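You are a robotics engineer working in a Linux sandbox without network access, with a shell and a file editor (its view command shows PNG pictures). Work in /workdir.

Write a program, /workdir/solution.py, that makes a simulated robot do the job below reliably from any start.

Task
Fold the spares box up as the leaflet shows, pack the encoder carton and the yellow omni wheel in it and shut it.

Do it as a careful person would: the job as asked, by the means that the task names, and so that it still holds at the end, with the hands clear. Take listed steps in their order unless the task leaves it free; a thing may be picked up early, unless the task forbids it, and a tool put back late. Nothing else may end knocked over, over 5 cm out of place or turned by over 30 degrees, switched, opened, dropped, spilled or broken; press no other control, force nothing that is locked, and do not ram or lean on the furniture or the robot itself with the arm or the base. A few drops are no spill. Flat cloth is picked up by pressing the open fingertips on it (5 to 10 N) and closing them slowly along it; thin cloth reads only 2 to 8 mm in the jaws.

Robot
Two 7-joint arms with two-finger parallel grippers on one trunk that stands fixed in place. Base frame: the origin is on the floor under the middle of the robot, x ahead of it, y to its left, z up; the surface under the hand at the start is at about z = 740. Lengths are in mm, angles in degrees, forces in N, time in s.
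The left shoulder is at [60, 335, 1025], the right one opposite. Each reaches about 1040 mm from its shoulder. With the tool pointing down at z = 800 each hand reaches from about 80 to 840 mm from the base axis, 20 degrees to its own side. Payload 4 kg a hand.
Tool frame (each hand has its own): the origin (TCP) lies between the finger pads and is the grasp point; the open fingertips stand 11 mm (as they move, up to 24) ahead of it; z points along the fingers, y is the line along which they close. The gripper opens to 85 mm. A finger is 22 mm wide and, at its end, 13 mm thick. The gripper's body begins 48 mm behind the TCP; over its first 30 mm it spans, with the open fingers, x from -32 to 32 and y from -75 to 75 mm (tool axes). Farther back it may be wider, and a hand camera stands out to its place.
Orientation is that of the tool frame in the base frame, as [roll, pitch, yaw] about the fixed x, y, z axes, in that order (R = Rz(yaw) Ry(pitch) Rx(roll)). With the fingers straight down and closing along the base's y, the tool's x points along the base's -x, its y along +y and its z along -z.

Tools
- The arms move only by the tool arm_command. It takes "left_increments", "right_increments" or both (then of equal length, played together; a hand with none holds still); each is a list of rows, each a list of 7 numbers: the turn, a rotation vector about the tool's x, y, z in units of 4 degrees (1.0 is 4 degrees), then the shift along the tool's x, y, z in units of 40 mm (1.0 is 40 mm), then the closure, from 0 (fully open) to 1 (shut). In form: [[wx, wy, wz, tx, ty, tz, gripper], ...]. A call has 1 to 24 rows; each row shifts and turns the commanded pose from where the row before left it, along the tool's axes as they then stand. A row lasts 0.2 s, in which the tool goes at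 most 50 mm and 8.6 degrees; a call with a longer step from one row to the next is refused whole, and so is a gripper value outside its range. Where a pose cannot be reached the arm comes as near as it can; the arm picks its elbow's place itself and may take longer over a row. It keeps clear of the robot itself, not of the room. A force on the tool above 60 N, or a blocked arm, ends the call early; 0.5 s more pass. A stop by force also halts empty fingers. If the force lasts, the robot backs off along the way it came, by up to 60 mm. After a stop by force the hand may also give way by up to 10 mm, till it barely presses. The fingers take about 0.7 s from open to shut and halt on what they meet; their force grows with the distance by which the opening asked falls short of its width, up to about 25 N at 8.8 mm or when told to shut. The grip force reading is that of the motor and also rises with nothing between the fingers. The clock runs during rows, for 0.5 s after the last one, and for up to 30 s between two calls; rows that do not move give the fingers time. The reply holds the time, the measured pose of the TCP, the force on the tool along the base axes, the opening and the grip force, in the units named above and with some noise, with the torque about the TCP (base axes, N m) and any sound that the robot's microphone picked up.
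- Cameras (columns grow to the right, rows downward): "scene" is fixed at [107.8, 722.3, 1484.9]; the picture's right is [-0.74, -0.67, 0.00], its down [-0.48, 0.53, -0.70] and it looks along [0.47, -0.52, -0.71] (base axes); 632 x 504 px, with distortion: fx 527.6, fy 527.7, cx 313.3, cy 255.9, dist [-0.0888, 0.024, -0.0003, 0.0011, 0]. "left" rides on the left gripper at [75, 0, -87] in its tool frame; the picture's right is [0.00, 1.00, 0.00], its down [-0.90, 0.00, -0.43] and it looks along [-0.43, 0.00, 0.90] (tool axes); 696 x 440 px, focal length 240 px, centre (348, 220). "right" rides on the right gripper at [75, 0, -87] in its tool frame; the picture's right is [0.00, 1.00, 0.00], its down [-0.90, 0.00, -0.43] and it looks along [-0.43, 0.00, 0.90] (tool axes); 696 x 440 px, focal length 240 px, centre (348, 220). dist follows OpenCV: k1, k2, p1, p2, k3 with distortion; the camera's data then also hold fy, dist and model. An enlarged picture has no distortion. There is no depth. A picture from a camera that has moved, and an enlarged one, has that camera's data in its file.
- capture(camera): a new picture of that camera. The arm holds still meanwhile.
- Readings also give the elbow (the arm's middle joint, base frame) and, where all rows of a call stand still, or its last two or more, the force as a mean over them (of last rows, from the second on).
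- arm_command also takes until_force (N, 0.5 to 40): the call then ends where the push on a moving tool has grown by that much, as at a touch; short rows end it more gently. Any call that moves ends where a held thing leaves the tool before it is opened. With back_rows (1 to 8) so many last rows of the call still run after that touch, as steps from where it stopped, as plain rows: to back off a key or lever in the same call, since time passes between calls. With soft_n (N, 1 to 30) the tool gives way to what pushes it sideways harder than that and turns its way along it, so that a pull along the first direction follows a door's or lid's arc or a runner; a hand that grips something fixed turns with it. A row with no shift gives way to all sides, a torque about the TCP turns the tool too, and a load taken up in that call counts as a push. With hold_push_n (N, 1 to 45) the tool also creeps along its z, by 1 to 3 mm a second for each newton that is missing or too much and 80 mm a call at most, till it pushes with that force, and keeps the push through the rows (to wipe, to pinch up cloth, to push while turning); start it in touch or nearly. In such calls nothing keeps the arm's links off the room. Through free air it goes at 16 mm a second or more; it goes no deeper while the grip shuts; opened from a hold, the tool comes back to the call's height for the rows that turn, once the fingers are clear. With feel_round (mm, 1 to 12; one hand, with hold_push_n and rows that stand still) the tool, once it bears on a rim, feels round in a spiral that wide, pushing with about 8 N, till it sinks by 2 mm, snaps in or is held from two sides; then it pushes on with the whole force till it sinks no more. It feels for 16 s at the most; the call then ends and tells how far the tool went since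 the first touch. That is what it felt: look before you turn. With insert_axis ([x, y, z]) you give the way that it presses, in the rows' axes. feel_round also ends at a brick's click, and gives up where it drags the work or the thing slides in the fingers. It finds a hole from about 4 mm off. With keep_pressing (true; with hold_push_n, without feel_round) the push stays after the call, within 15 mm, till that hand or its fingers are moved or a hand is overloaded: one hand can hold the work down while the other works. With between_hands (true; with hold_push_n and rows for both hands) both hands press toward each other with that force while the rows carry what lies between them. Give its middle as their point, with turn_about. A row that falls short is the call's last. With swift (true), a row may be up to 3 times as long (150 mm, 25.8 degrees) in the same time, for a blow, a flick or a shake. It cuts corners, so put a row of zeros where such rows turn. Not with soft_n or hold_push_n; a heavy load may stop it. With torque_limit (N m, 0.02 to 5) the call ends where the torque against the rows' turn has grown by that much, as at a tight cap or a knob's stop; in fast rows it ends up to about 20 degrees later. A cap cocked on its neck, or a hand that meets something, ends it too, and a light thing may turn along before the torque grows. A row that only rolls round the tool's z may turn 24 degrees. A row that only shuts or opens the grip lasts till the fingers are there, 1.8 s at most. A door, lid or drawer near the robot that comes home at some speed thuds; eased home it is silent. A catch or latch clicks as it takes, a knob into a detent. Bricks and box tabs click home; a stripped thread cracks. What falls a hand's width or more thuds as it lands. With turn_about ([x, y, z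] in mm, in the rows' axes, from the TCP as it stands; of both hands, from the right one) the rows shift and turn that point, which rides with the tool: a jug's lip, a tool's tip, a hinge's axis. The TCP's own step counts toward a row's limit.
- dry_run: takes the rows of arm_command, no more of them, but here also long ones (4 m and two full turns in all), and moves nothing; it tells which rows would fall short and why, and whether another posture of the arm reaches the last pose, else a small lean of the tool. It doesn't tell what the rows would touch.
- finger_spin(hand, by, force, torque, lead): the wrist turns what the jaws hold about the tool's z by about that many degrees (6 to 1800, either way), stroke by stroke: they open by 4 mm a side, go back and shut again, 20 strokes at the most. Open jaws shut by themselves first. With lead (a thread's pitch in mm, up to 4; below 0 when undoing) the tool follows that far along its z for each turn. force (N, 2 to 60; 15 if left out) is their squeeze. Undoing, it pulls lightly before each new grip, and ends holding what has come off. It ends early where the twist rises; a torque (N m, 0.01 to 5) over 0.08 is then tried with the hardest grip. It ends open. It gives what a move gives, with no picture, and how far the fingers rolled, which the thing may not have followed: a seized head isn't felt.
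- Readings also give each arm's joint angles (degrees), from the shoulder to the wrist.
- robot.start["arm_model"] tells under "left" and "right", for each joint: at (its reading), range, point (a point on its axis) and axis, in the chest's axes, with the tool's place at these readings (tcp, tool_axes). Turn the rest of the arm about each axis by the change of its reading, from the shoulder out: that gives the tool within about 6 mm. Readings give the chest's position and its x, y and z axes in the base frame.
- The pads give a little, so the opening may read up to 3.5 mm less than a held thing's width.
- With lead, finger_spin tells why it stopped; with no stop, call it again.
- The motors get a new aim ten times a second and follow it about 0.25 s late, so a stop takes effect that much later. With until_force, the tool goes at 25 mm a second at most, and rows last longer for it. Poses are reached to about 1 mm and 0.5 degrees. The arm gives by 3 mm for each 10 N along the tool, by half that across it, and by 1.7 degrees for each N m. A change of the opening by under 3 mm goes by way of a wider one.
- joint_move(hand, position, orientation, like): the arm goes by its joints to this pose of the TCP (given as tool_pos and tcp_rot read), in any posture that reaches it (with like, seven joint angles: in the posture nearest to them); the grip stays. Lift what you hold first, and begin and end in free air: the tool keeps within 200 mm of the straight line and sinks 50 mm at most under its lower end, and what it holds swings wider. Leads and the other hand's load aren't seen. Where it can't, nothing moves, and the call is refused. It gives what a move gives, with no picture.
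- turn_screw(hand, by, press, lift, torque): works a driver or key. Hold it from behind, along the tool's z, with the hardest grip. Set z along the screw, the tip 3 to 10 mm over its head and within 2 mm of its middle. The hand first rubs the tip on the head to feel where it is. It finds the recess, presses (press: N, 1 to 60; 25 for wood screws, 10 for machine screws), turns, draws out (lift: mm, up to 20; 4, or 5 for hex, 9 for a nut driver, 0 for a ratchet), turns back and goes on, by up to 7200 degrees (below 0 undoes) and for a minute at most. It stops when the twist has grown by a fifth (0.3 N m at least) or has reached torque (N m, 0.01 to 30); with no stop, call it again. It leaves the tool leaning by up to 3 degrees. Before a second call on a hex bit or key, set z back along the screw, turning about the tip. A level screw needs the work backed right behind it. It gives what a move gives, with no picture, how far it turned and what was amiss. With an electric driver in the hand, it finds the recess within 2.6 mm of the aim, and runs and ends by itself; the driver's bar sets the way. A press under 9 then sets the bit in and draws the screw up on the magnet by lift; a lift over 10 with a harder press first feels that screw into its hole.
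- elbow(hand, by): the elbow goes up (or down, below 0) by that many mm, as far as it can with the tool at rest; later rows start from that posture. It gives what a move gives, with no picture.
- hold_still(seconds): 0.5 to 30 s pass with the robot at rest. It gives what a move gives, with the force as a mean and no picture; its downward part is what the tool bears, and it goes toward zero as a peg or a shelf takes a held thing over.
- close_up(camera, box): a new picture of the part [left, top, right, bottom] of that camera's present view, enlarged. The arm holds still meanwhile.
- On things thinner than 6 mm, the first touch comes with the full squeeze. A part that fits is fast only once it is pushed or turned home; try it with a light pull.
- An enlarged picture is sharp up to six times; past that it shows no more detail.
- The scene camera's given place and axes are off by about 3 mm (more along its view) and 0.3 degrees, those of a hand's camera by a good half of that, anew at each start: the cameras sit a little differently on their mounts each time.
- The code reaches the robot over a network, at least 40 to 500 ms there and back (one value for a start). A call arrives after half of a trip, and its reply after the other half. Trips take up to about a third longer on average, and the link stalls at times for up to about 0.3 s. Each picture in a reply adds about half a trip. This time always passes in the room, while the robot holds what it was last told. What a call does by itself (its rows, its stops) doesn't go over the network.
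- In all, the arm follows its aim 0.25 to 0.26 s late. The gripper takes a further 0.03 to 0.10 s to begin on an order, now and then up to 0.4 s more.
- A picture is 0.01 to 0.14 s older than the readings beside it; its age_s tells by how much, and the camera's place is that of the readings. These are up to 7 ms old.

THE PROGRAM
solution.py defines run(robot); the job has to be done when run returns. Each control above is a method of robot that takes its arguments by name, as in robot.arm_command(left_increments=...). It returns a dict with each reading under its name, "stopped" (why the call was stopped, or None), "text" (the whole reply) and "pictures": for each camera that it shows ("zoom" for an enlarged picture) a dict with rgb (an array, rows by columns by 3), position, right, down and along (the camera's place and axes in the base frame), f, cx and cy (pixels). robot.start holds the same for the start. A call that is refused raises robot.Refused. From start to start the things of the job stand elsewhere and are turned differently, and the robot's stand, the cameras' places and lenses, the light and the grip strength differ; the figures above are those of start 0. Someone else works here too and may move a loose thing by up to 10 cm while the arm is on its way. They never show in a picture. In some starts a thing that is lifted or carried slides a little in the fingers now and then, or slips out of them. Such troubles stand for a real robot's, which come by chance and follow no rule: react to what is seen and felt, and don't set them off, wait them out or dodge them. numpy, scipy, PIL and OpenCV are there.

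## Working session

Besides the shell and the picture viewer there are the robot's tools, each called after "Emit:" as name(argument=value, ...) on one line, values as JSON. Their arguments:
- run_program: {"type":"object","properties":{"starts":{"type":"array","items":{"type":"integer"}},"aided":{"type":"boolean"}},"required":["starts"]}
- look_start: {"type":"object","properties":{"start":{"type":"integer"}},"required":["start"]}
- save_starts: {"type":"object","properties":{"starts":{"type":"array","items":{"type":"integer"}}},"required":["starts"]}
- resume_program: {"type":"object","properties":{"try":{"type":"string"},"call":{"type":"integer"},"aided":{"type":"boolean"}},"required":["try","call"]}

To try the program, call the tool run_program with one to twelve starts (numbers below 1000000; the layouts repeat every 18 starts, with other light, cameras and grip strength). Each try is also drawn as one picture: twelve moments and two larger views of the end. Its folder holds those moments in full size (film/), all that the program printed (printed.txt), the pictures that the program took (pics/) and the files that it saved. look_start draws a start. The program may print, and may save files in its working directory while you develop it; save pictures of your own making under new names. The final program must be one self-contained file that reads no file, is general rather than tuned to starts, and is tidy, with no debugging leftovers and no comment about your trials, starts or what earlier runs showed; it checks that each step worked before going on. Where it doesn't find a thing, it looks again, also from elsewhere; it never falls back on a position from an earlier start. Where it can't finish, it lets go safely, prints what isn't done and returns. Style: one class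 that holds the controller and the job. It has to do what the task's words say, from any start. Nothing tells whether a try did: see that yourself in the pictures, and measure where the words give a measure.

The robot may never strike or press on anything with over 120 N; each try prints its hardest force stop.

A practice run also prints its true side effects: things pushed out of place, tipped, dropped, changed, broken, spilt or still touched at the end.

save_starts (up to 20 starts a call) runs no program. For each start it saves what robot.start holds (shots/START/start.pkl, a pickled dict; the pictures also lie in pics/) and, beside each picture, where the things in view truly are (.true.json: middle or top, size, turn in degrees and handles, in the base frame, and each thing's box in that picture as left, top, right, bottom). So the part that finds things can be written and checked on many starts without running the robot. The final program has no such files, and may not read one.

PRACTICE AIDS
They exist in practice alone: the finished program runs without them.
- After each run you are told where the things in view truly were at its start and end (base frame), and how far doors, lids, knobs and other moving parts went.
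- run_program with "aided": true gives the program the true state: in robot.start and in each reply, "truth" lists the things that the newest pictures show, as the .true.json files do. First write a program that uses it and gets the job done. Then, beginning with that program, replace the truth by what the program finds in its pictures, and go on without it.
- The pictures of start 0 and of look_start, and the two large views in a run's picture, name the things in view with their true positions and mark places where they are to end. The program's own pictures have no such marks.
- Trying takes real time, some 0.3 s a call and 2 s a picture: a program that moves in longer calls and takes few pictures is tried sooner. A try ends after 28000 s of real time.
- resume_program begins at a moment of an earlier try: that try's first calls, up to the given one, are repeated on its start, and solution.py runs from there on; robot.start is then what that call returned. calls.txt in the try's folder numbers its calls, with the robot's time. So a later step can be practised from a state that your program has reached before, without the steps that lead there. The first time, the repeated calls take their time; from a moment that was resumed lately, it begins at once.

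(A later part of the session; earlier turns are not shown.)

```bash
cd /workdir && cmp dev/main.py solution.py && wc -l solution.py && python3 -c "import ast;ast.parse(open('solution.py').read())" && sed -n 1,420p solution.py
```

```text
1398 solution.py
"""Folds the spares box, packs the encoder carton and the omni wheel in it and shuts it.

Lengths are in mm, angles in degrees, forces in N. The box frame has its origin on the table under
the middle of the floor panel; v points to the lid, u across it and away from the robot, z up.
"""
import re
from contextlib import suppress
from itertools import product

import cv2
import numpy as np
from scipy import ndimage
from scipy.spatial.transform import Rotation

SIDE = {'left': 1, 'right': -1}
SHOULDER = {hand: np.array([60, 335 * k]) for hand, k in SIDE.items()}
STAY = (None, None, None)
OPEN = 85.0
CARD = 3.0
CAMERA_OUT = 75.0
POSE = ['x', 'y', 'heading']
CELL = 5.0
MAP_X, MAP_Y = np.arange(50, 1050, CELL), np.arange(-850, 850, CELL)
CELLS = np.stack(np.meshgrid(MAP_X, MAP_Y, indexing='ij'), axis=-1)

# length, width, and the two heights between which a thing has its full outline
CARTON, WHEEL = 'encoder carton', 'omni wheel'
GOODS = {CARTON: (66, 40, 1, 18), WHEEL: (56, 56, 8, 14)}
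# the u at which a good is set down in the tray, and the u at which it stays
SET_AT, STAYS_AT = {CARTON: 26, WHEEL: -21}, {CARTON: 47, WHEEL: -21}


def cs(angle):
    return np.array([np.cos(np.radians(angle)), np.sin(np.radians(angle))])


def wrap(angle, period=360):
    return (angle + period / 2) % period - period / 2


def mirrored(half):
    return half + [(-u, v) for u, v in half[::-1]]


def blank_panels():
    """The flat blank as name: (parent, point on the hinge, azimuth from the hinge outward, outline)."""
    panels = {
        'floor': (None, (0, 0), 0, mirrored([(81.5, -56.5), (81.5, 56.5)])),
        'front': ('floor', (0, -56.5), -90, mirrored([(82.5, -103.5), (82.5, -56.5)])),
        'top': ('front', (0, -103.5), -90, mirrored([(79, -110.4), (82.5, -103.5)])),
        'inner': ('top', (0, -110.4), -90, mirrored([(76, -157.8), (79, -110.4)])),
        'back': ('floor', (0, 56.5), 90, mirrored([(81.5, 56.5), (81.5, 103.5)])),
        'lid': ('back', (0, 103.5), 90, mirrored([(77.5, 103.5), (77.5, 206.5)])),
        'flap': ('lid', (0, 206.5), 90, mirrored([(72, 206.5), (60, 245)])),
    }
    for su in (1, -1):
        side = [(81.5, -53.3), (128.5, -53.3), (128.5, 53.3), (81.5, 53.3)]
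        wing = [(77, 110), (83, 111), (93, 117), (101, 125), (116, 152), (116, 184), (77, 198.5)]
        panels['side', su] = ('floor', (su * 81.5, 0), 90 - 90 * su, np.array(side) * (su, 1))
        panels['wing', su] = ('lid', (su * 77, 0), 90 - 90 * su, np.array(wing) * (su, 1))
        for sv, end in ((-1, 113.5), (1, 107)):
            ear = [(84.5, 53.3), (126.5, 53.3), (126.5, end - 20), (116.5, end), (84.5, end)]
            panels['ear', su, sv] = (('side', su), (0, sv * 53.3), 90 * sv, np.array(ear) * (su, sv))
    return panels


def cut_edges(name):
    """The edges of a panel that are no hinge, as (corner, next corner, outward normal)."""
    outline = np.array(PANELS[name][3], float)
    hinges = [(at, cs(az)) for key, (parent, at, az, _) in PANELS.items() if parent and name in (key, parent)]
    edges = []
    for i, a in enumerate(outline):
        j = (i + 1) % len(outline)
        middle, along = (a + outline[j]) / 2, outline[j] - a
        normal = np.array([along[1], -along[0]]) / np.hypot(*along)
        if all(abs((middle - at) @ out) > 1 for at, out in hinges):
            edges.append((i, j, normal * np.sign(normal @ (middle - outline.mean(0)))))
    return edges


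def rim(corners, count):
    """Points spread along a closed outline."""
    ring = np.array(corners + corners[:1], float)
    run = np.r_[0, np.cumsum(np.hypot(*np.diff(ring, axis=0).T))]
    return np.column_stack([np.interp(np.linspace(0, run[-1], count), run, axis) for axis in ring.T])


PANELS = blank_panels()
CUT_EDGES = {name: cut_edges(name) for name in PANELS}
LOCKED = {'front': 89.4, 'top': 81, 'inner': 98, ('side', 1): 89.7, ('side', -1): 89.7,
          ('ear', 1, -1): 89.6, ('ear', -1, -1): 89.6}
MOUNT = {(hand, k): 2.0 if k < 3 else 0.2 for hand in SIDE for k in range(6)}
# the state of box and cameras, and about how much of each part moves the picture by a pixel
PER_PIXEL = {'x': 0.7, 'y': 0.7, 'heading': 0.3, **dict.fromkeys(PANELS, 1.6),
             **{(hand, k): 0.8 if k < 3 else 0.2 for hand, k in MOUNT}}
BLANK_RIM = rim(mirrored([(76, -159), (80, -114), (118, -114), (128, -90), (128, 88), (116, 108), (116, 184),
                          (76, 202), (60, 245)]), 80)
# what blank and fingers cover during the folding
WORK_RIM = rim(mirrored([(25, -190), (80, -162), (150, -108), (162, -35), (150, 40), (150, 190), (62, 248),
                         (20, 278)]), 80)
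WORK_AREA = np.concatenate([WORK_RIM, 0.7 * WORK_RIM[::2], 0.35 * WORK_RIM[::4]])


def fingers_down(azimuth):
    """Tool axes with the fingers straight down and the camera at that azimuth."""
    x, z = np.array([*cs(azimuth), 0]), np.array([0, 0, -1.0])
    return np.column_stack([x, np.cross(z, x), z])


def leaning(lean, azimuth):
    """Tool axes with the hand's body leaning toward `lean` by as many degrees as that vector is long."""
    return Rotation.from_rotvec([-lean[1], lean[0], 0], degrees=True).as_matrix() @ fingers_down(azimuth)


def lean_and_azimuth(axes, hand):
    """The inverse of leaning(); the azimuth is counted inside the range of that hand's wrist."""
    body = -axes[:, 2]
    lean = body[:2] / max(np.hypot(*body[:2]), 1e-9) * np.degrees(np.arccos(np.clip(body[2], -1, 1)))
    x = Rotation.from_rotvec([lean[1], -lean[0], 0], degrees=True).apply(axes[:, 0])
    middle = -37 * SIDE[hand]
    return np.array([*lean, middle + wrap(np.degrees(np.arctan2(x[1], x[0])) - middle)])


def tip_ahead(width):
    """How far the fingertips stand ahead of the TCP at an opening."""
    return np.sqrt(57.15 ** 2 - (width / 2 - 5.2) ** 2) - 32.2


def placed(points, poses):
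    """Points of the flat blank on the table, for poses [..., (x, y, heading)]."""
    poses = np.asarray(poses, float)[..., None, :]
    c, s = cs(poses[..., 2])
    u, v = np.asarray(points, float).T
    return np.stack([poses[..., 0] + u * s + v * c, poses[..., 1] - u * c + v * s], axis=-1)


def moved(pose, other):
    """How far the blank's rim moves from one pose to another."""
    return np.abs(placed(BLANK_RIM, pose) - placed(BLANK_RIM, other)).max()


def lookup(field, points):
    """The values of a table map at points [..., (x, y)]."""
    index = np.rint((np.asarray(points) - CELLS[0, 0]) / CELL).astype(int)
    return field[index[..., 0].clip(0, len(MAP_X) - 1), index[..., 1].clip(0, len(MAP_Y) - 1)]


def footprint(points):
    """The map cells inside the convex hull of some points."""
    mask = np.zeros(CELLS.shape[:2], np.uint8)
    index = np.rint((np.reshape(points, (-1, 2)) - CELLS[0, 0]) / CELL).astype(np.int32)
    return cv2.fillConvexPoly(mask, cv2.convexHull(index[:, ::-1].copy()), 1) > 0


def clearance(taken):
    """Each map cell's distance from the taken cells; below zero inside them."""
    return CELL * (ndimage.distance_transform_edt(~taken) - ndimage.distance_transform_edt(taken))


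class Trouble(Exception):
    """A step did not go as planned."""


class BoxPacker:
    def __init__(self, robot):
        self.robot = robot
        self.readings = dict(robot.start)
        self.aim = {}
        for hand in SIDE:
            self.take_aim(hand, OPEN)
        self.table = 740.0
        self.table_colour = {}
        self.goods = {}
        self.carrying = self.dropped = False
        self.flip = 1
        self.front_hand = self.lid_hand = None
        self.bent = []
        self.held = None
        self.attempt = 0
        self.clicks = 0
        self.clear_z = 110
        self.on_top = self.room = None
        self.state = dict.fromkeys(PER_PIXEL, 0.0)

    # ------------------------------------------------------------------ arms

    def call(self, tool, **arguments):
        reply = getattr(self.robot, tool)(**arguments)
        self.readings.update(reply)
        self.clicks += reply['text'].count('click')
        return reply

    def measured(self, hand):
        axes = Rotation.from_euler('xyz', self.readings[hand + '_tcp_rot'], degrees=True).as_matrix()
        return np.array(self.readings[hand + '_tool_pos'], float), axes

    def take_aim(self, hand, width=None):
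        self.aim[hand] = (*self.measured(hand), self.aim[hand][2] if width is None else width)

    def correct_aim(self, hand):
        """In free air, part of what the hand misses its aim by is a lasting offset."""
        position, axes, width = self.aim[hand]
        missed = self.measured(hand)[0] - position
        if np.linalg.norm(self.readings[hand + '_wrist_force']) < 1.5 and np.linalg.norm(missed) < 4:
            self.aim[hand] = (position + 0.4 * missed, axes, width)

    def spread(self, hand, way, step):
        """Fills a way of (position, axes, opening) with poses one row apart; None keeps what was."""
        position, axes, width = self.aim[hand]
        turn = lean_and_azimuth(axes, hand)
        path = []
        for goal, goal_axes, goal_width in way:
            goal = position if goal is None else goal
            goal_turn = turn if goal_axes is None else lean_and_azimuth(goal_axes, hand)
            width = width if goal_width is None else goal_width
            rows = max(1, np.linalg.norm(goal - position) / step, np.linalg.norm(goal_turn - turn) / 7.6)
            for t in np.linspace(0, 1, int(np.ceil(rows - 1e-6)) + 1)[1:]:
                between = turn + t * (goal_turn - turn)
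                path.append((position + t * (goal - position), leaning(between[:2], between[2]), width))
            position, turn = goal, goal_turn
        return path

    def rows(self, hand, path):
        position, axes, _ = self.aim[hand]
        rows = []
        for goal, goal_axes, width in path:
            turn = Rotation.from_matrix(axes.T @ goal_axes).as_rotvec(degrees=True)
            rows.append([float(x) for x in (*turn / 4, *axes.T @ (goal - position) / 40,
                                            np.clip(1 - width / OPEN, 0, 1))])
            position, axes = goal, goal_axes
        return rows

    def move_both(self, ways, step=40, restarts=4, **options):
        """Takes each hand along its way, at most `step` mm a row, and returns the last reply."""
        paths = {hand: self.spread(hand, way, step) for hand, way in ways.items()}
        count = max(map(len, paths.values()))
        paths = {hand: path + path[-1:] * (count - len(path)) for hand, path in paths.items()}
        for first in range(0, count, 24):
            parts = {hand: path[first:first + 24] for hand, path in paths.items()}
            rows = {hand + '_increments': self.rows(hand, part) for hand, part in parts.items()}
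            reply = self.call('arm_command', **rows, **options)
            self.aim.update({hand: part[-1] for hand, part in parts.items()})
            why = reply['stopped'] or ('out of reach' if 'out of reach' in reply['text'] else None)
            if why is None:
                for hand in paths:
                    self.correct_aim(hand)
                continue
            self.after_stop(paths)
            # half-open fingers that leave the card can read as a lost grip, and a pinning hand can be jolted
            lost = 'left the tool' in why
            elsewhere = any(f'({hand} hand)' in why for hand in SIDE if hand not in paths)
            if restarts and (elsewhere or lost and not self.carrying):
                row = re.search(r'in row (\d+)', reply['text'])
                done = first + (int(row.group(1)) if row else 1)
                return self.move_both({hand: path[done:] or path[-1:] for hand, path in paths.items()},
                                      step, restarts - 1, **options)
            if 'until_force' in options and reply['stopped'] and not lost:
                break
            raise Trouble(why)
        return reply

    def after_stop(self, moving):
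        """A stop leaves both hands aiming where they are, so one that pins the box has to press anew."""
        aims = dict(self.aim)
        for hand in SIDE:
            self.take_aim(hand)
        if self.held and self.held[0] not in moving:
            self.move(self.held[0], [aims[self.held[0]], STAY], 8)

    def move(self, hand, way, step=40, **options):
        return self.move_both({hand: way}, step, **options)

    def upright(self, x, y, z, azimuth, width=OPEN):
        """The pose with the fingers straight down and their tips z over the table at (x, y)."""
        return np.array([x, y, self.table + z + tip_ahead(width)]), fingers_down(azimuth), width

    def raised(self, hand, z):
        """The hand's pose, lifted so that its TCP is at least z over the table, and drawn in to stay in reach."""
        position, axes, width = self.aim[hand]
        height, out = max(position[2], self.table + z), position[:2] - SHOULDER[hand]
        out *= min(1, np.sqrt(732 ** 2 - (height - 680) ** 2) / np.linalg.norm(out))
        return np.array([*SHOULDER[hand] + out, height]), axes, width

    def rise(self, hand, z=None):
        z = z or self.clear_z
        if self.aim[hand][0][2] < self.table + z - 2:
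            self.move(hand, [self.raised(hand, z)])
            self.take_aim(hand)

    def stand_aside(self, hand):
        self.rise(hand, 190)
        self.move(hand, [self.upright(420, SIDE[hand] * 520, 230, SIDE[hand] * 90)])

    def press(self, hand, pose_at, z, push):
        """Sets the fingers down on a face z over the table and presses with about that force."""
        self.move(hand, [pose_at(z + 87), pose_at(z + 7)])
        depth = push / 2.4
        for _ in range(4):
            self.move(hand, [pose_at(z - depth), STAY, STAY], 8)
            missing = push - self.readings[hand + '_mean force'][2]
            if missing < 0.15 * push:
                return
            depth += missing / 2.2
        raise Trouble('the fingers found nothing to press on')

    # ------------------------------------------------------------- box frame

    def box_frame(self, state=None):
        state = state or self.state
        c, s = cs(state['heading'])
        axes = np.array([[self.flip * s, c, 0], [-self.flip * c, s, 0], [0, 0, 1]])
        return np.array([state['x'], state['y'], self.table]), axes

    def box_pose(self):
        return np.array([self.state[key] for key in POSE])

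    def in_box(self, xy):
        origin, axes = self.box_frame()
        return axes[:2, :2].T @ (xy - origin[:2])

    def pose(self, tip, camera, lean=(0, 0), width=0, pad=None, x=0):
        """The hand's pose with a point of its fingertips at `tip`, all in the box frame.

        camera: the azimuth at which the hand camera stands out; lean: where the hand's body leans;
        pad: the azimuth of the finger whose inner edge is meant (else the middle between the fingers);
        x: the point's place across the finger, toward the camera.
        """
        origin, axes = self.box_frame()
        flat = axes[:2, :2]
        outward = flat @ cs(camera)
        tool = leaning(flat @ lean, np.degrees(np.arctan2(outward[1], outward[0])))
        y = 0 if pad is None else np.sign(tool[:2, 1] @ flat @ cs(pad)) * width / 2
        return origin + axes @ tip - tool @ (x, y, tip_ahead(width)), tool, width

    def pad_tip(self, hand, pad):
        """Where the inner edge of the fingertip at azimuth `pad` is, in the box frame."""
        origin, axes = self.box_frame()
        position, tool = self.measured(hand)
        width = self.readings[hand + '_width']
        y = np.sign(tool[:2, 1] @ axes[:2, :2] @ cs(pad)) * width / 2
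        return axes.T @ (position + tool @ (0, y, tip_ahead(width)) - origin)

    def force(self, hand):
        return self.box_frame()[1].T @ self.readings[hand + '_mean force']

    # ---------------------------------------------------------------- seeing

    def shoot(self, hand):
        """A picture of the hand's camera, with its colours as log ratios to the table's."""
        view = dict(self.call('capture', camera=hand)['pictures'][hand], hand=hand)
        level = np.log(cv2.GaussianBlur(view['rgb'].astype(np.float32), (0, 0), 0.7) + 2)
        colour = np.dstack([level[..., 0] - level[..., 2], level[..., 0] - level[..., 1], level[..., 0]])
        if hand not in self.table_colour:
            middle = (abs(CELLS[..., 0] - 460) < 150) & (abs(CELLS[..., 1]) < 550)
            seen = self.on_table(view, colour, np.nan)[middle]
            seen = seen[seen[:, 2] > np.nanpercentile(seen[:, 2], 90) - 0.4]
            self.table_colour[hand] = np.median(seen[seen[:, 0] < np.percentile(seen[:, 0], 10) + 0.15], axis=0)
        view['colour'] = colour - self.table_colour[hand]
        warm, red, light = view['colour'].transpose(2, 0, 1)
        view['brown'] = np.clip((warm - 0.1) / 0.3, 0, 1)
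        view[CARTON] = (red < -0.22) & (light > -2.2)
        view[WHEEL] = (warm > 0.78) & (red < 0.3 * warm) & (light > -1.0)
        foreign = (light < -1.25 + 0.5 * (view['brown'] < 0.5) * (light < -0.95)) | view[CARTON] | (warm > 0.85)
        view['usable'] = (~ndimage.binary_dilation(foreign, iterations=2)).astype(np.float32)
        return view

    def camera(self, view, state=None):
        """The camera's place and axes, corrected for how it sits on its mount."""
        error = np.array([(state or self.state)[view['hand'], k] for k in range(6)])
        axes = np.column_stack([view['right'], view['down'], view['along']])
        return view['position'] + axes @ error[:3], axes @ Rotation.from_rotvec(error[3:], degrees=True).as_matrix()

    def project(self, view, points):
        position, axes = self.camera(view)
        local = (points - position) @ axes
        return local[..., :2] / np.maximum(local[..., 2:], 1) * view['f'] + (view['cx'] - 0.5, view['cy'] - 0.5)

    def back_project(self, view, pixels, z):
        position, axes = self.camera(view)
        rays = np.c_[(pixels + 0.5 - (view['cx'], view['cy'])) / view['f'], np.ones(len(pixels))] @ axes.T
        return position[:2] + rays[:, :2] * (self.table + z - position[2]) / np.minimum(rays[:, 2:], -1e-3)

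    def on_table(self, view, image, outside=0):
        """An image of that view, laid onto the table map."""
        pixels = self.project(view, np.dstack([CELLS, np.full(CELLS.shape[:2], self.table)])).astype(np.float32)
        return cv2.remap(image.astype(np.float32), pixels, None, cv2.INTER_NEAREST, borderValue=[outside] * 3)

    def faces(self, state, eye, axes):
        """The box's faces that look toward a camera, as (corners, normal, is brown) in its axes."""
        origin, box = self.box_frame(state)
        frames = {None: (axes.T @ box, axes.T @ (origin + (0, 0, CARD / 2) - eye))}
        for name, (parent, hinge, azimuth, outline) in PANELS.items():
            out, hinge = np.array([*cs(azimuth), 0]), np.array([*hinge, 0])
            fold = cv2.Rodrigues(np.array([out[1], -out[0], 0]) * np.radians(state[name]))[0]
            turn, shift = frames[parent]
            turn, shift = frames[name] = turn @ fold, shift + turn @ (hinge - fold @ hinge)
            middle, normal = outline @ turn[:, :2].T + shift, turn[:, 2]
            inside = normal @ middle[0] < 0
            near = normal * CARD / 2 * (1 if inside else -1)
            yield middle + near, normal, inside
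            for i, j, outward in CUT_EDGES[name]:
                outward = turn[:, :2] @ outward
                if outward @ middle[i] < 0:
                    yield middle[[i, j, j, i]] + np.outer([1, 1, -1, -1], near), outward, True

    def render(self, view, state, window, scale):
        """Where the view would show the card's brown, in a window (left, top, right, bottom)."""
        size = np.rint(np.subtract(window[2:], window[:2]) * scale).astype(int)
        brown, nearness = np.zeros((2, size[1], size[0]), np.float32)
        f, centre = view['f'] * scale, (np.array([view['cx'], view['cy']]) - window[:2]) * scale - 0.5
        xs, ys = (((np.arange(n) - c) / f).astype(np.float32) for n, c in zip(size, centre))
        for corners, normal, is_brown in self.faces(state, *self.camera(view, state)):
            depth = corners[:, 2]
            if depth.min() < 10:
                continue
            pixels = corners[:, :2] / depth[:, None] * f + centre
            low = np.clip(pixels.min(0), 0, size).astype(int)
            high = np.clip(pixels.max(0) + 2, 0, size).astype(int)
            if (high <= low).any():
                continue
```

```bash
cd /workdir && sed -n 420,900p solution.py
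```

```text
                continue
            cut = np.s_[low[1]:high[1], low[0]:high[0]]
            mask = np.zeros(brown[cut].shape, np.uint8)
            cv2.fillConvexPoly(mask, np.rint((pixels - low) * 16).astype(np.int32), 1, cv2.LINE_8, 4)
            a, b, c = (normal / (normal @ corners[0] or 1e-6)).tolist()
            near = np.clip(a * xs[cut[1]] + (b * ys[cut[0], None] + c), 1 / depth.max(), 1 / depth.min())
            front = (mask > 0) & (near > nearness[cut])
            np.copyto(nearness[cut], near, 'unsafe', front)
            brown[cut][front] = is_brown
        return brown

    def comparer(self, view, coarse):
        """A function that gives the differences between a state's look and the view, `coarse` px apart."""
        height, width = view['brown'].shape
        origin, axes = self.box_frame()
        reach = 150 + 12 * coarse
        corners = np.array(list(product((-reach, reach), (-reach - 20, reach + 110), (0, 60)))) @ axes.T + origin
        pixels = self.project(view, corners)
        low = np.clip(pixels.min(0), 0, (width - 40, height - 40)).astype(int)
        high = np.clip(pixels.max(0), low + 40, (width, height)).astype(int)
        size = tuple(np.rint((high - low) / coarse).astype(int))

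        def shrunk(image):
            return cv2.resize(image, size, interpolation=cv2.INTER_AREA)

        cut = np.s_[low[1]:high[1], low[0]:high[0]]
        seen, usable = shrunk(view['brown'][cut]), shrunk(view['usable'][cut]) ** 2

        def differences(state):
            drawn = shrunk(self.render(view, state, (*low, *high), min(2, 3 / coarse)))
            return cv2.GaussianBlur((drawn - seen) * usable, (0, 0), 0.8).ravel()

        return differences

    def fit(self, views, doubts, levels=(6, 3, 3, 1.5, 1.5)):
        """Fits the parts of the state named in `doubts` (name: how far off it may be) to the views."""
        names, doubt = list(doubts), np.array(list(doubts.values()), float)
        before = np.array([self.state[name] for name in names])
        unit = np.array([PER_PIXEL[name] for name in names])
        for coarse in levels:
            now = np.array([self.state[name] for name in names])
            normal, pull = np.diag(1 / doubt ** 2), (before - now) / doubt ** 2
            for view in views:
                differences = self.comparer(view, coarse)
                slopes = np.array([(differences({**self.state, name: value + step})
                                    - differences({**self.state, name: value - step})) / (2 * step)
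                                   for name, value, step in zip(names, now, unit * coarse * 0.6)])
                normal += slopes @ slopes.T * coarse ** 2
                pull -= slopes @ differences(self.state) * coarse ** 2
            change = np.linalg.solve(normal, pull)
            self.state.update(zip(names, now + np.clip(change, -4 * unit * coarse, 4 * unit * coarse)))

    def choose(self, views, options, coarse=4):
        """Takes over the option (some values of the state) that looks most like the views."""
        comparers = [self.comparer(view, coarse) for view in views]
        self.state.update(min(options, key=lambda option: sum(
            np.abs(differences({**self.state, **option})).sum() for differences in comparers)))

    def mismatch(self, view):
        """How much brown is missing or too much at and around the box, as a share of what is expected."""
        drawn = self.render(view, self.state, (0, 0, *view['brown'].shape[::-1]), 1)
        near = cv2.dilate(drawn, np.ones((61, 61))) * view['usable']
        return ((abs(drawn - view['brown']) * near).sum() + 100) / ((drawn * near).sum() + 1)

    def find_blank(self, views):
        """Finds the flat blank anywhere in the views."""
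        brown = np.max([self.on_table(view, view['brown'] * view['usable']) for view in views], axis=0) > 0.5
        labels, count = ndimage.label(ndimage.binary_opening(brown, iterations=3))
        sizes = np.bincount(labels.ravel())[1:]
        if count == 0 or sizes.max() * CELL ** 2 < 30000:
            return False
        middle = CELLS[labels == 1 + sizes.argmax()].mean(0)
        self.state.update(x=middle[0], y=middle[1])
        self.choose(views, [dict(zip(POSE, (*middle - 35 * cs(heading), heading)))
                            for heading in range(0, 360, 10)], 16)
        self.fit(views, dict(x=100, y=100, heading=30), (16, 12, 8, 6, 3, 3))
        return min(self.mismatch(view) for view in views) < 0.15

    def find_good(self, view, name, z=0):
        """(x, y, azimuth of its length, width) of a thing that the view shows z over the table, or None."""
        length, width, low, high = GOODS[name]
        mask = view[name]
        gap = int(np.clip(2000 / (view['position'][2] - self.table - z), 2, 14))
        labels, count = ndimage.label(cv2.dilate(mask.astype(np.uint8), np.ones((gap, gap), np.uint8)))
        found, most = None, 12
        for label in range(1, count + 1):
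            pixels = np.argwhere(mask & (labels == label))[:, ::-1].astype(np.int32)
            if len(pixels) <= most:
                continue
            hull = cv2.convexHull(pixels)[:, 0]
            outlines = [self.back_project(view, hull, z + height).astype(np.float32) for height in (low, high)]
            area, common = cv2.intersectConvexConvex(*outlines)
            if (0.15 if z else 0.3) < area / (length * width) < 1.7:
                (x, y), sides, angle = cv2.minAreaRect(common)
                if max(sides) < 1.4 * length and lookup(self.on_top, (x, y)) > -30:
                    found, most = np.array([x, y, angle + 90 * (sides[0] < sides[1]), min(sides)]), len(pixels)
        return found

    def locate(self, views, name):
        """Notes a good's place from the view that shows it most squarely; tells whether any shows it."""
        finds = [(self.find_good(view, name), view['position'][:2]) for view in views]
        finds = [(np.linalg.norm(found[:2] - eye), tuple(found)) for found, eye in finds if found is not None]
        if finds:
            self.goods[name] = np.array(min(finds)[1])
        return bool(finds)

    def bare_table(self, view):
        """The map cells that the view shows as bare table."""
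        colour = cv2.GaussianBlur(view['colour'], (0, 0), 1.0)
        slope = np.hypot(*np.gradient(colour[..., 2]))
        plain = (slope < 0.016) & (np.abs(colour[..., :2]).max(2) < 0.06) & (colour[..., 2] > -0.9)
        labels = self.on_table(view, ndimage.label(ndimage.binary_opening(plain, iterations=2))[0]).astype(int)
        # the floor is as plain as the table, so only what lies beside the blank's middle counts
        blank = placed(BLANK_RIM, self.box_pose())
        beside = (CELLS[..., 0] < 560) & (abs(CELLS[..., 1]) < 420) | (clearance(footprint(blank)) < 70)
        votes = np.bincount(labels[beside & (CELLS[..., 0] > min(blank[:, 0].mean(), 450))])
        return (labels > 0) & np.isin(labels, np.flatnonzero(votes > 150))

    def map_table(self, views):
        """Maps the table top and what stands on it, apart from the blank and the two goods."""
        bare = np.any([self.bare_table(view) for view in views], axis=0)
        top = footprint(CELLS[bare])
        self.on_top = clearance(~top)
        for name in GOODS:
            if self.locate(views, name):
                bare |= np.linalg.norm(CELLS - self.goods[name][:2], axis=-1) < 48
        bare |= clearance(footprint(placed(BLANK_RIM, self.box_pose()))) < 10
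        overhang = (self.on_top < 12) & (CELLS[..., 0] < 400)
        self.room = clearance(ndimage.binary_opening(~bare & ~overhang, iterations=2))

    def find_everything(self, views):
        if not self.find_blank(views):
            return False
        self.map_table(views)
        return len(self.goods) == len(GOODS)

    def survey(self, find, what):
        """Looks over the whole table with both hand cameras, and again from elsewhere till `find` succeeds."""
        self.move_both({hand: [self.raised(hand, 345)] for hand in SIDE})
        for x in (450, 370, 520):
            views = []
            for y in (400, 150):
                self.move_both({hand: [self.upright(x, k * y, 330, k * 90)] for hand, k in SIDE.items()})
                views += [self.shoot(hand) for hand in SIDE]
            if find(views):
                return
        raise Trouble(f'{what} is not to be seen')

    def look(self, hand, u, v, panels=(), z=40, poses=()):
        """Takes the hand's camera over (u, v) and measures the box; `panels` may stand at any angle."""
        origin, axes = self.box_frame()
        azimuth = lean_and_azimuth(self.aim[hand][1], hand)[2]
        x, y = (origin + axes @ (u, v, 0))[:2] - CAMERA_OUT * cs(azimuth)
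        self.move(hand, [self.raised(hand, self.clear_z), self.upright(x, y, self.clear_z + z, azimuth)])
        if np.linalg.norm(self.measured(hand)[0] - self.aim[hand][0]) > 2:
            self.take_aim(hand)
        view = self.shoot(hand)
        self.measure(view, panels, poses)
        return view

    def measure(self, view, panels=(), poses=()):
        """Fits the box to a view, from its last place or else from anywhere near it."""
        self.bent += [name for name in (*panels, *(poses[0] if poses else ())) if name not in self.bent]
        before, fits = dict(self.state), []
        for lost in (False, True):
            if lost:
                x, y, heading = self.box_pose()
                shifts = range(-120, 121, 20)
                self.choose([view], [dict(x=x + dx, y=y + dy, heading=heading + turn)
                                     for dx, dy, turn in product(shifts, shifts, (-20, 0, 20))], 16)
                self.fit([view], dict(x=40, y=40, heading=20), (16, 12, 8))
            self.fit([view], dict(x=10, y=10, heading=4), (8, 5))
            self.choose([view], [{}, *poses])
            for name in 2 * list(panels):
                angles = range(-50 if name[0] == 'ear' else 0, 121, 10)
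                self.choose([view], [{}] + [{name: angle} for angle in angles])
            self.fit([view], dict(x=10, y=10, heading=4) | dict.fromkeys(self.bent, 6), (4, 3, 1.5, 1.5))
            fits.append((self.mismatch(view), dict(self.state)))
            if fits[-1][0] < 0.12:
                break
        mismatch, state = min(fits, key=lambda fit: fit[0])
        self.state = state if mismatch < 0.25 else before
        if mismatch >= 0.25:
            raise Trouble('the box is not to be seen')

    def calibrate(self):
        """Learns how the cameras sit on the hands, from the flat blank seen from several sides."""
        views = []
        for turned in (0, 1):
            self.move_both({hand: [self.raised(hand, 190), self.pose(
                (CAMERA_OUT * (turned - 1), 40 + self.outward(hand) * 125, 180),
                turned * 90 * self.outward(hand), width=OPEN)] for hand in SIDE})
            views += [self.shoot(hand) for hand in SIDE]
        self.fit(views, dict(x=20, y=20, heading=5), (8, 4))
        self.fit(views, dict(x=20, y=20, heading=5) | MOUNT, (3, 1.5, 1.5))

    # ------------------------------------------------ making room for the work

    @staticmethod
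    def reach(hand, points):
        """How far inside its reach the hand is, upright over points [..., (x, y)] of the table."""
        distance = np.linalg.norm(points - SHOULDER[hand], axis=-1)
        return np.minimum(distance - 240, 728 - distance)

    def goods_gaps(self, points):
        """For each good, the gap between it and the nearest of the points [..., n, (x, y)]."""
        return np.array([np.linalg.norm(points - good[:2], axis=-1).min(-1) - 38 for good in self.goods.values()])

    def spot_cost(self, poses):
        """How ill places of the blank suit the folding, which needs a hand at each of its ends."""
        area = placed(WORK_AREA, poses)
        tight = np.maximum(12 - lookup(self.room, area).min(-1), 0) + np.maximum(-lookup(self.on_top, area).min(-1), 0)
        return (((poses[..., 0] - 470) / 25) ** 2 + (poses[..., 1] / 45) ** 2
                + (wrap(poses[..., 2] - 90, 180) / 5) ** 2 + tight + 3 * (self.goods_gaps(area) < 10).sum(0))

    def route(self, goal):
        """The best way for the blank to a goal, by one pose between, as (cost, poses)."""
        start = self.box_pose()
        goal = np.array([*goal[:2], start[2] + wrap(goal[2] - start[2])])
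        shifts = range(-150, 151, 30)
        vias = np.array([(*(start + goal)[:2] / 2 + (dx, dy), start[2] + share * (goal[2] - start[2]))
                         for dx, dy, share in product(shifts, shifts, (0, 0.25, 0.5, 0.75, 1))])[:, None]
        t = np.linspace(0, 1, 13)[:, None]
        ways = np.concatenate([start + t * (vias - start), vias + t[1:] * (goal - vias)], axis=1)
        rims = placed(BLANK_RIM, ways)
        sweep = np.linalg.norm(np.diff(rims, axis=1), axis=-1).max(-1)
        tight = (np.maximum(30 - lookup(self.room, rims).min(-1), 0)
                 + np.maximum(90 - lookup(self.on_top, ways[..., :2]), 0))
        cost = (sweep * (1 + (tight[:, 1:] / 12) ** 2)).sum(1) / 120 + 3 * (self.goods_gaps(rims).min(-1) < 15).sum(0)
        return cost.min(), ways[cost.argmin()]

    def plan(self):
        """The way of the blank to a good place for folding; only its present pose if it lies well."""
        options = []
        for heading in (90, -90):
            goals = np.array(list(product(range(410, 541, 10), range(-160, 161, 10),
                                          range(heading - 10, heading + 11, 5))), float)
            costs = self.spot_cost(goals)
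            cost, way = self.route(goals[costs.argmin()])
            options.append((cost + costs.min(), way))
        options.append((self.spot_cost(self.box_pose()) - 1, self.box_pose()[None]))
        return min(options, key=lambda option: option[0])[1]

    def clear_way(self, way, arrived):
        """Sets a good aside if blank or fingers would meet it; tells whether it moved one.

        Once the blank has arrived, both goods go to its front, to be carried low and not over the raised lid.
        """
        swept = np.any([footprint(points) for points in (*placed(BLANK_RIM, way), placed(WORK_RIM, way[-1]))], axis=0)
        gap, behind = clearance(swept), (CELLS - way[-1, :2]) @ cs(way[-1, 2])
        for name, good in self.goods.items():
            if lookup(gap, good[:2]) > 42 and not (arrived and lookup(behind, good[:2]) > 0):
                continue
            others = [np.linalg.norm(CELLS - other[:2], axis=-1) - 40 for other in self.goods.values()
                      if other is not good]
            hand = 'left' if good[1] > way[-1, 1] else 'right'
            space = np.min([gap - 10, self.room, self.on_top - 15, CELLS[..., 0] - 230, *others], axis=0)
            cost = (np.linalg.norm(CELLS - good[:2], axis=-1) + 20 * np.maximum(75 - space, 0)
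                    + 100 * np.maximum(15 - self.reach(hand, CELLS), 0) + 20 * arrived * np.maximum(behind + 110, 0))
            self.set_aside(name, hand, CELLS[np.unravel_index(cost.argmin(), cost.shape)])
            return True
        return False

    def drag(self, way):
        """Slides the blank along the first stretch of a way, with open fingers on one of its sides."""
        way = way[:max(2, np.argmin([*(abs(way[:, 2] - way[0, 2]) <= 32), False]))]
        options = []
        for hand, su, camera in product(SIDE, (1, -1), (90, -90)):
            spots = placed([(105 * su, 0)], way)[:, 0]
            azimuths = way[:, 2] + camera * su + 0.15 * (way[:, 2] - way[0, 2])
            azimuths += wrap(azimuths[0] + 20 * SIDE[hand]) - 20 * SIDE[hand] - azimuths[0]
            merit = min(self.reach(hand, spots).min(), 3 * (lookup(self.on_top, spots).min() - 45),
                        5 * (145 - abs(azimuths + 20 * SIDE[hand]).max()), 150)
            options.append((merit - 100 * (camera < 0) + 0.1 * SIDE[hand] * spots[:, 1].mean(), hand, spots, azimuths))
        _, hand, spots, azimuths = max(options, key=lambda option: option[0])
        self.stand_aside(self.other(hand))
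        before = self.box_pose()
        self.move(hand, [self.raised(hand, 150), self.upright(*spots[0], 140, azimuths[0])])
        self.find_flat(hand)
        if moved(before, self.box_pose()) > 15:
            return
        self.press(hand, lambda z: self.upright(*spots[0], z, azimuths[0]), CARD, 12)
        z = self.aim[hand][0][2] - self.table - tip_ahead(OPEN)
        self.move(hand, [self.upright(*spot, z, azimuth) for spot, azimuth in zip(spots, azimuths)] + [STAY], 20)
        self.state.update(zip(POSE, way[-1]))
        self.rise(hand, 190)
        self.find_flat(hand)

    def find_flat(self, hand):
        """Measures the flat blank from where the hand is, else from above the whole table."""
        view = self.shoot(hand)
        self.fit([view], dict(x=30, y=30, heading=10), (12, 8, 5, 3))
        if self.mismatch(view) > 0.15:
            self.survey(self.find_blank, 'the flat blank')

    def bring_blank(self):
        """Clears the way and drags the blank along it; tells whether it then lies across the robot's front."""
        for _ in range(18):
            way = self.plan()
            arrived = moved(way[0], way[-1]) < 8
            if self.clear_way(way, arrived):
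                continue
            if arrived:
                break
            self.drag(way)
        return abs(wrap(self.state['heading'] - 90, 180)) < 20

    def lay_out(self):
        """Finds everything and brings the blank to where both hands can work on it."""
        self.move_both({hand: [self.raised(hand, 345)] for hand in SIDE})
        for hand in sorted(SIDE, key=lambda hand: -abs(self.aim[hand][0][1])):
            position, axes, _ = self.upright(450, 400 * SIDE[hand], 330, 90 * SIDE[hand])
            self.call('joint_move', hand=hand, position=position.tolist(), like=[-9, 12, 0, 87, 0, 81, -81],
                      orientation=Rotation.from_matrix(axes).as_euler('xyz', degrees=True).tolist())
            self.take_aim(hand)
        for _ in range(3):
            self.survey(self.find_everything, 'the flat blank or a good')
            with suppress(Trouble):
                if self.bring_blank():
                    break
            self.draw_back()
        else:
            raise Trouble('the blank cannot be brought in front of the robot')
        self.flip = 1 if cs(self.state['heading'])[1] > 0 else -1
        self.front_hand, self.lid_hand = ('right', 'left')[::self.flip]
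        self.calibrate()

    # --------------------------------------------------------------- folding

    @staticmethod
    def other(hand):
        return 'left' if hand == 'right' else 'right'

    def outward(self, hand):
        """The sign of v on that hand's side."""
        return 1 if hand == self.lid_hand else -1

    def let_go(self, z=None):
        if self.held:
            self.rise(self.held[0], z)
        self.held = None

    def hold(self, hand, u, v, z=CARD, push=30, lean=28, narrow=False):
        """Pins the box to the table at (u, v, z), the hand leaning away from the other one."""
        if self.held == (hand, u, v):
            return
        self.let_go()
        k, other = self.outward(hand), self.other(hand)
        if k * (v - self.in_box(self.aim[other][0][:2])[1]) < 70:
            self.move(other, [self.raised(other, self.clear_z),
                              self.pose((0, v - k * 120, self.clear_z + 20), -k * 90, width=OPEN)])
        self.held = (hand, u, v)
        fingers = dict(camera=0) if narrow else dict(camera=k * 90, width=44, x=11)
        self.press(hand, lambda at: self.pose((u, v, at + 4 * narrow), lean=(0, k * lean), **fingers), z, push)

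    def hold_tray(self):
        """Pins the floor with shut fingers that reach in between the back ears."""
        self.hold(self.lid_hand, 0, 34, push=35, lean=42, narrow=True)

    def repeat(self, step, *arguments, tries=3):
        """Does a step till it tells that it worked; after trouble the hands draw back first."""
        why = 'it does not stay as it should'
        for attempt in range(tries):
            self.attempt = attempt
            try:
                if step(*arguments):
                    return
            except Trouble as trouble:
                why = trouble
                self.draw_back()
                self.stand_aside(self.lid_hand)
                self.look(self.front_hand, 0, -60, z=60)
        raise Trouble(why)

    def draw_back(self):
        self.held = None
        for hand in SIDE:
            self.take_aim(hand)
            if self.aim[hand][0][2] < self.table + self.clear_z:
                with suppress(Trouble):
                    self.move(hand, [self.raised(hand, self.aim[hand][0][2] - self.table + 20)], 8)
                    self.rise(hand)

    def beside(self, hinge, azimuth, camera):
        """Gives poses with the outer finger's pad so far from a hinge toward `azimuth`, and so high."""
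        def at(out, z, width=45, lean=12):
            return self.pose((*hinge + out * cs(azimuth), z), camera, lean * cs(azimuth), width, azimuth)
        return at

    def break_crease(self, hand, name, hinge, length, camera, lift, back, rest=12):
        """Lifts a flat panel by its edge once, so that it rests high enough for a finger to get under it."""
        azimuth = PANELS[name][2]
        at = self.beside(np.array(hinge), azimuth, camera)
        bite = [(length + out, -3.5) for out in (9, 7, 2, -3, -8, -13, -15, -15)]
        self.move(hand, [at(length + 9, z, OPEN, 4.5) for z in (90, 6)])
        self.move(hand, [at(*point, OPEN, 4.5) for point in bite + lift] + [STAY] * 2)
        if self.force(hand)[:2] @ cs(azimuth) < 2:
            return False
        self.move(hand, [at(*point, OPEN, 4.5) for point in (*back, (length + 3, 15), (length + 10, 12))] + [STAY])
        self.state[name] = rest
        self.measure(self.shoot(hand))
        self.move(hand, [at(length + 8, 3)])
        return True

    def fold_panel(self, hand, name, hinge, length, camera, top, dwell):
        """Folds a panel about a hinge that lies on the table, as far as `top`, and lets it spring back."""
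        azimuth = PANELS[name][2]
        at = self.beside(np.array(hinge), azimuth, camera)

        def on_arc(angle, width=30):
            out, z = (length - 9) * cs(angle) + (1.5 * cs(angle)[1] - 2.5 * (angle > 90), CARD / 2)
            return at(out, z, width)

        lift = [cs(angle) * (length - 15, length - 7.5) for angle in (2, 6, 11, 17, 24, 32, 40)]
        back = [length * cs(34) - (10, 0), length * cs(25) - (2, 0)]
        if self.state[name] > 7:
            self.move(hand, [at(length + 8, 90), at(length + 8, 3)])
        elif not self.break_crease(hand, name, hinge, length, camera, lift, back):
            return
        self.move(hand, [at(length, 2), at(length - 6, 2)] + [on_arc(angle, 45) for angle in (6, 14, 24, 36)])
        self.move(hand, [on_arc(angle) for angle in np.linspace(50, top, (top - 36) // 14)] + [STAY] * dwell, 12)
        self.move(hand, [on_arc(angle) for angle in np.arange(top - 16, top / 2 - 25, -17)]
                  + [at(25 if top > 150 else 45, 70, 30)], 15)
        self.state[name] = 0.55 * top

    def fold_side(self, su):
        name = ('side', su)
        self.hold(self.lid_hand, -15 * su, 26)
        self.fold_panel(self.front_hand, name, (81.5 * su, -35), 47, -90, 156 + 6 * (self.state[name] > 45), 30)
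        ears = [('ear', su, -1), ('ear', su, 1)]
        self.state.update(dict.fromkeys(ears, -20))
        self.look(self.front_hand, 0, -125, [name, *ears])
        return self.state[name] > 72

    @staticmethod
    def overhang(lean, against, height):
        """How far shut fingers that lean so reach beyond their tip against a direction, up to a height."""
        up = np.linspace(0, 46, 24)
        across, thick = np.where(up < 38, 11, 19.5), np.interp(up, (0, 7, 46), (6.5, 13, 37))
        hull = np.concatenate([np.column_stack([i * across, k * thick, -up]) for i, k in product((1, -1), (1, -1))])
        hull = hull @ leaning(lean, 0).T
        return -(hull[hull[:, 2] < height, :2] @ against).min()

    def fold_ear(self, su, sv):
        name = ('ear', su, sv)
        hand = self.lid_hand if sv > 0 else self.front_hand
        self.hold(self.other(hand), 0, -100 if sv > 0 else 48, push=15)

        def on_arc(angle, off=0, z=None):
            along, outside = cs(angle)[::-1] * (-su, sv), cs(angle) * (su, sv)
            lean = (su * np.interp(angle, (0, 50, 120), (4, 8, -8)), sv * np.interp(angle, (0, 60), (12, 25)))
            low = np.interp(angle, (0, 40, 90, 150), (9, 11, 14, 11))
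            gap = CARD / 2 + self.overhang(lean, outside, 46 - low) + off
            return self.pose((*(82 * su, 53.3 * sv) + 40 * along + gap * outside, z or low), 0, lean)

        top = 158 + 3 * self.attempt
        self.move(hand, [on_arc(0, 42, 85), on_arc(0, 42)])
        self.move(hand, [on_arc(angle) for angle in (*range(0, 91, 15), *np.linspace(105, top, 4))] + [STAY] * 8, 20)
        # the fingers rise on the way back, or their knuckles would catch the ear's edge and drag it along
        back = ((130, 14), (110, 19), (95, 25), (82, 31), (72, 38), (70, 85))
        self.move(hand, [on_arc(angle, z=z) for angle, z in back], 25)
        self.state[name] = 80
        self.look(hand, 20 + 55 * su, 135 * sv, [name])
        return self.state[name] > (75 if sv < 0 else 55)

    def square_sides(self):
        """Pushes both sides upright, so that the front ears lie low enough for the front wall."""
        hand = self.front_hand
        self.hold_tray()
        for su in (1, -1):
            way = [(120, 80), (120, 28), (100, 28), (94, 28), (90, 28), (90, 28), (90, 28), (96, 28), (110, 30),
                   (110, 90)]
            self.move(hand, [self.pose((su * u, -15, z), -90, (8 * su, 0)) for u, z in way], 30)
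            self.state['side', su] = 88
        self.look(hand, 0, -125)
        return min(self.state['side', 1], self.state['side', -1]) > 82

    @staticmethod
    def inner_wall_point(front, roll, r):
        """(v, z) on the inner wall's outer face, r from its hinge; `roll` is its angle to the front wall."""
        along = 47 * cs(front) + 7 * cs(front + 0.62 * roll) + r * cs(front + roll) + 1.5 * cs(front + roll - 90)
```

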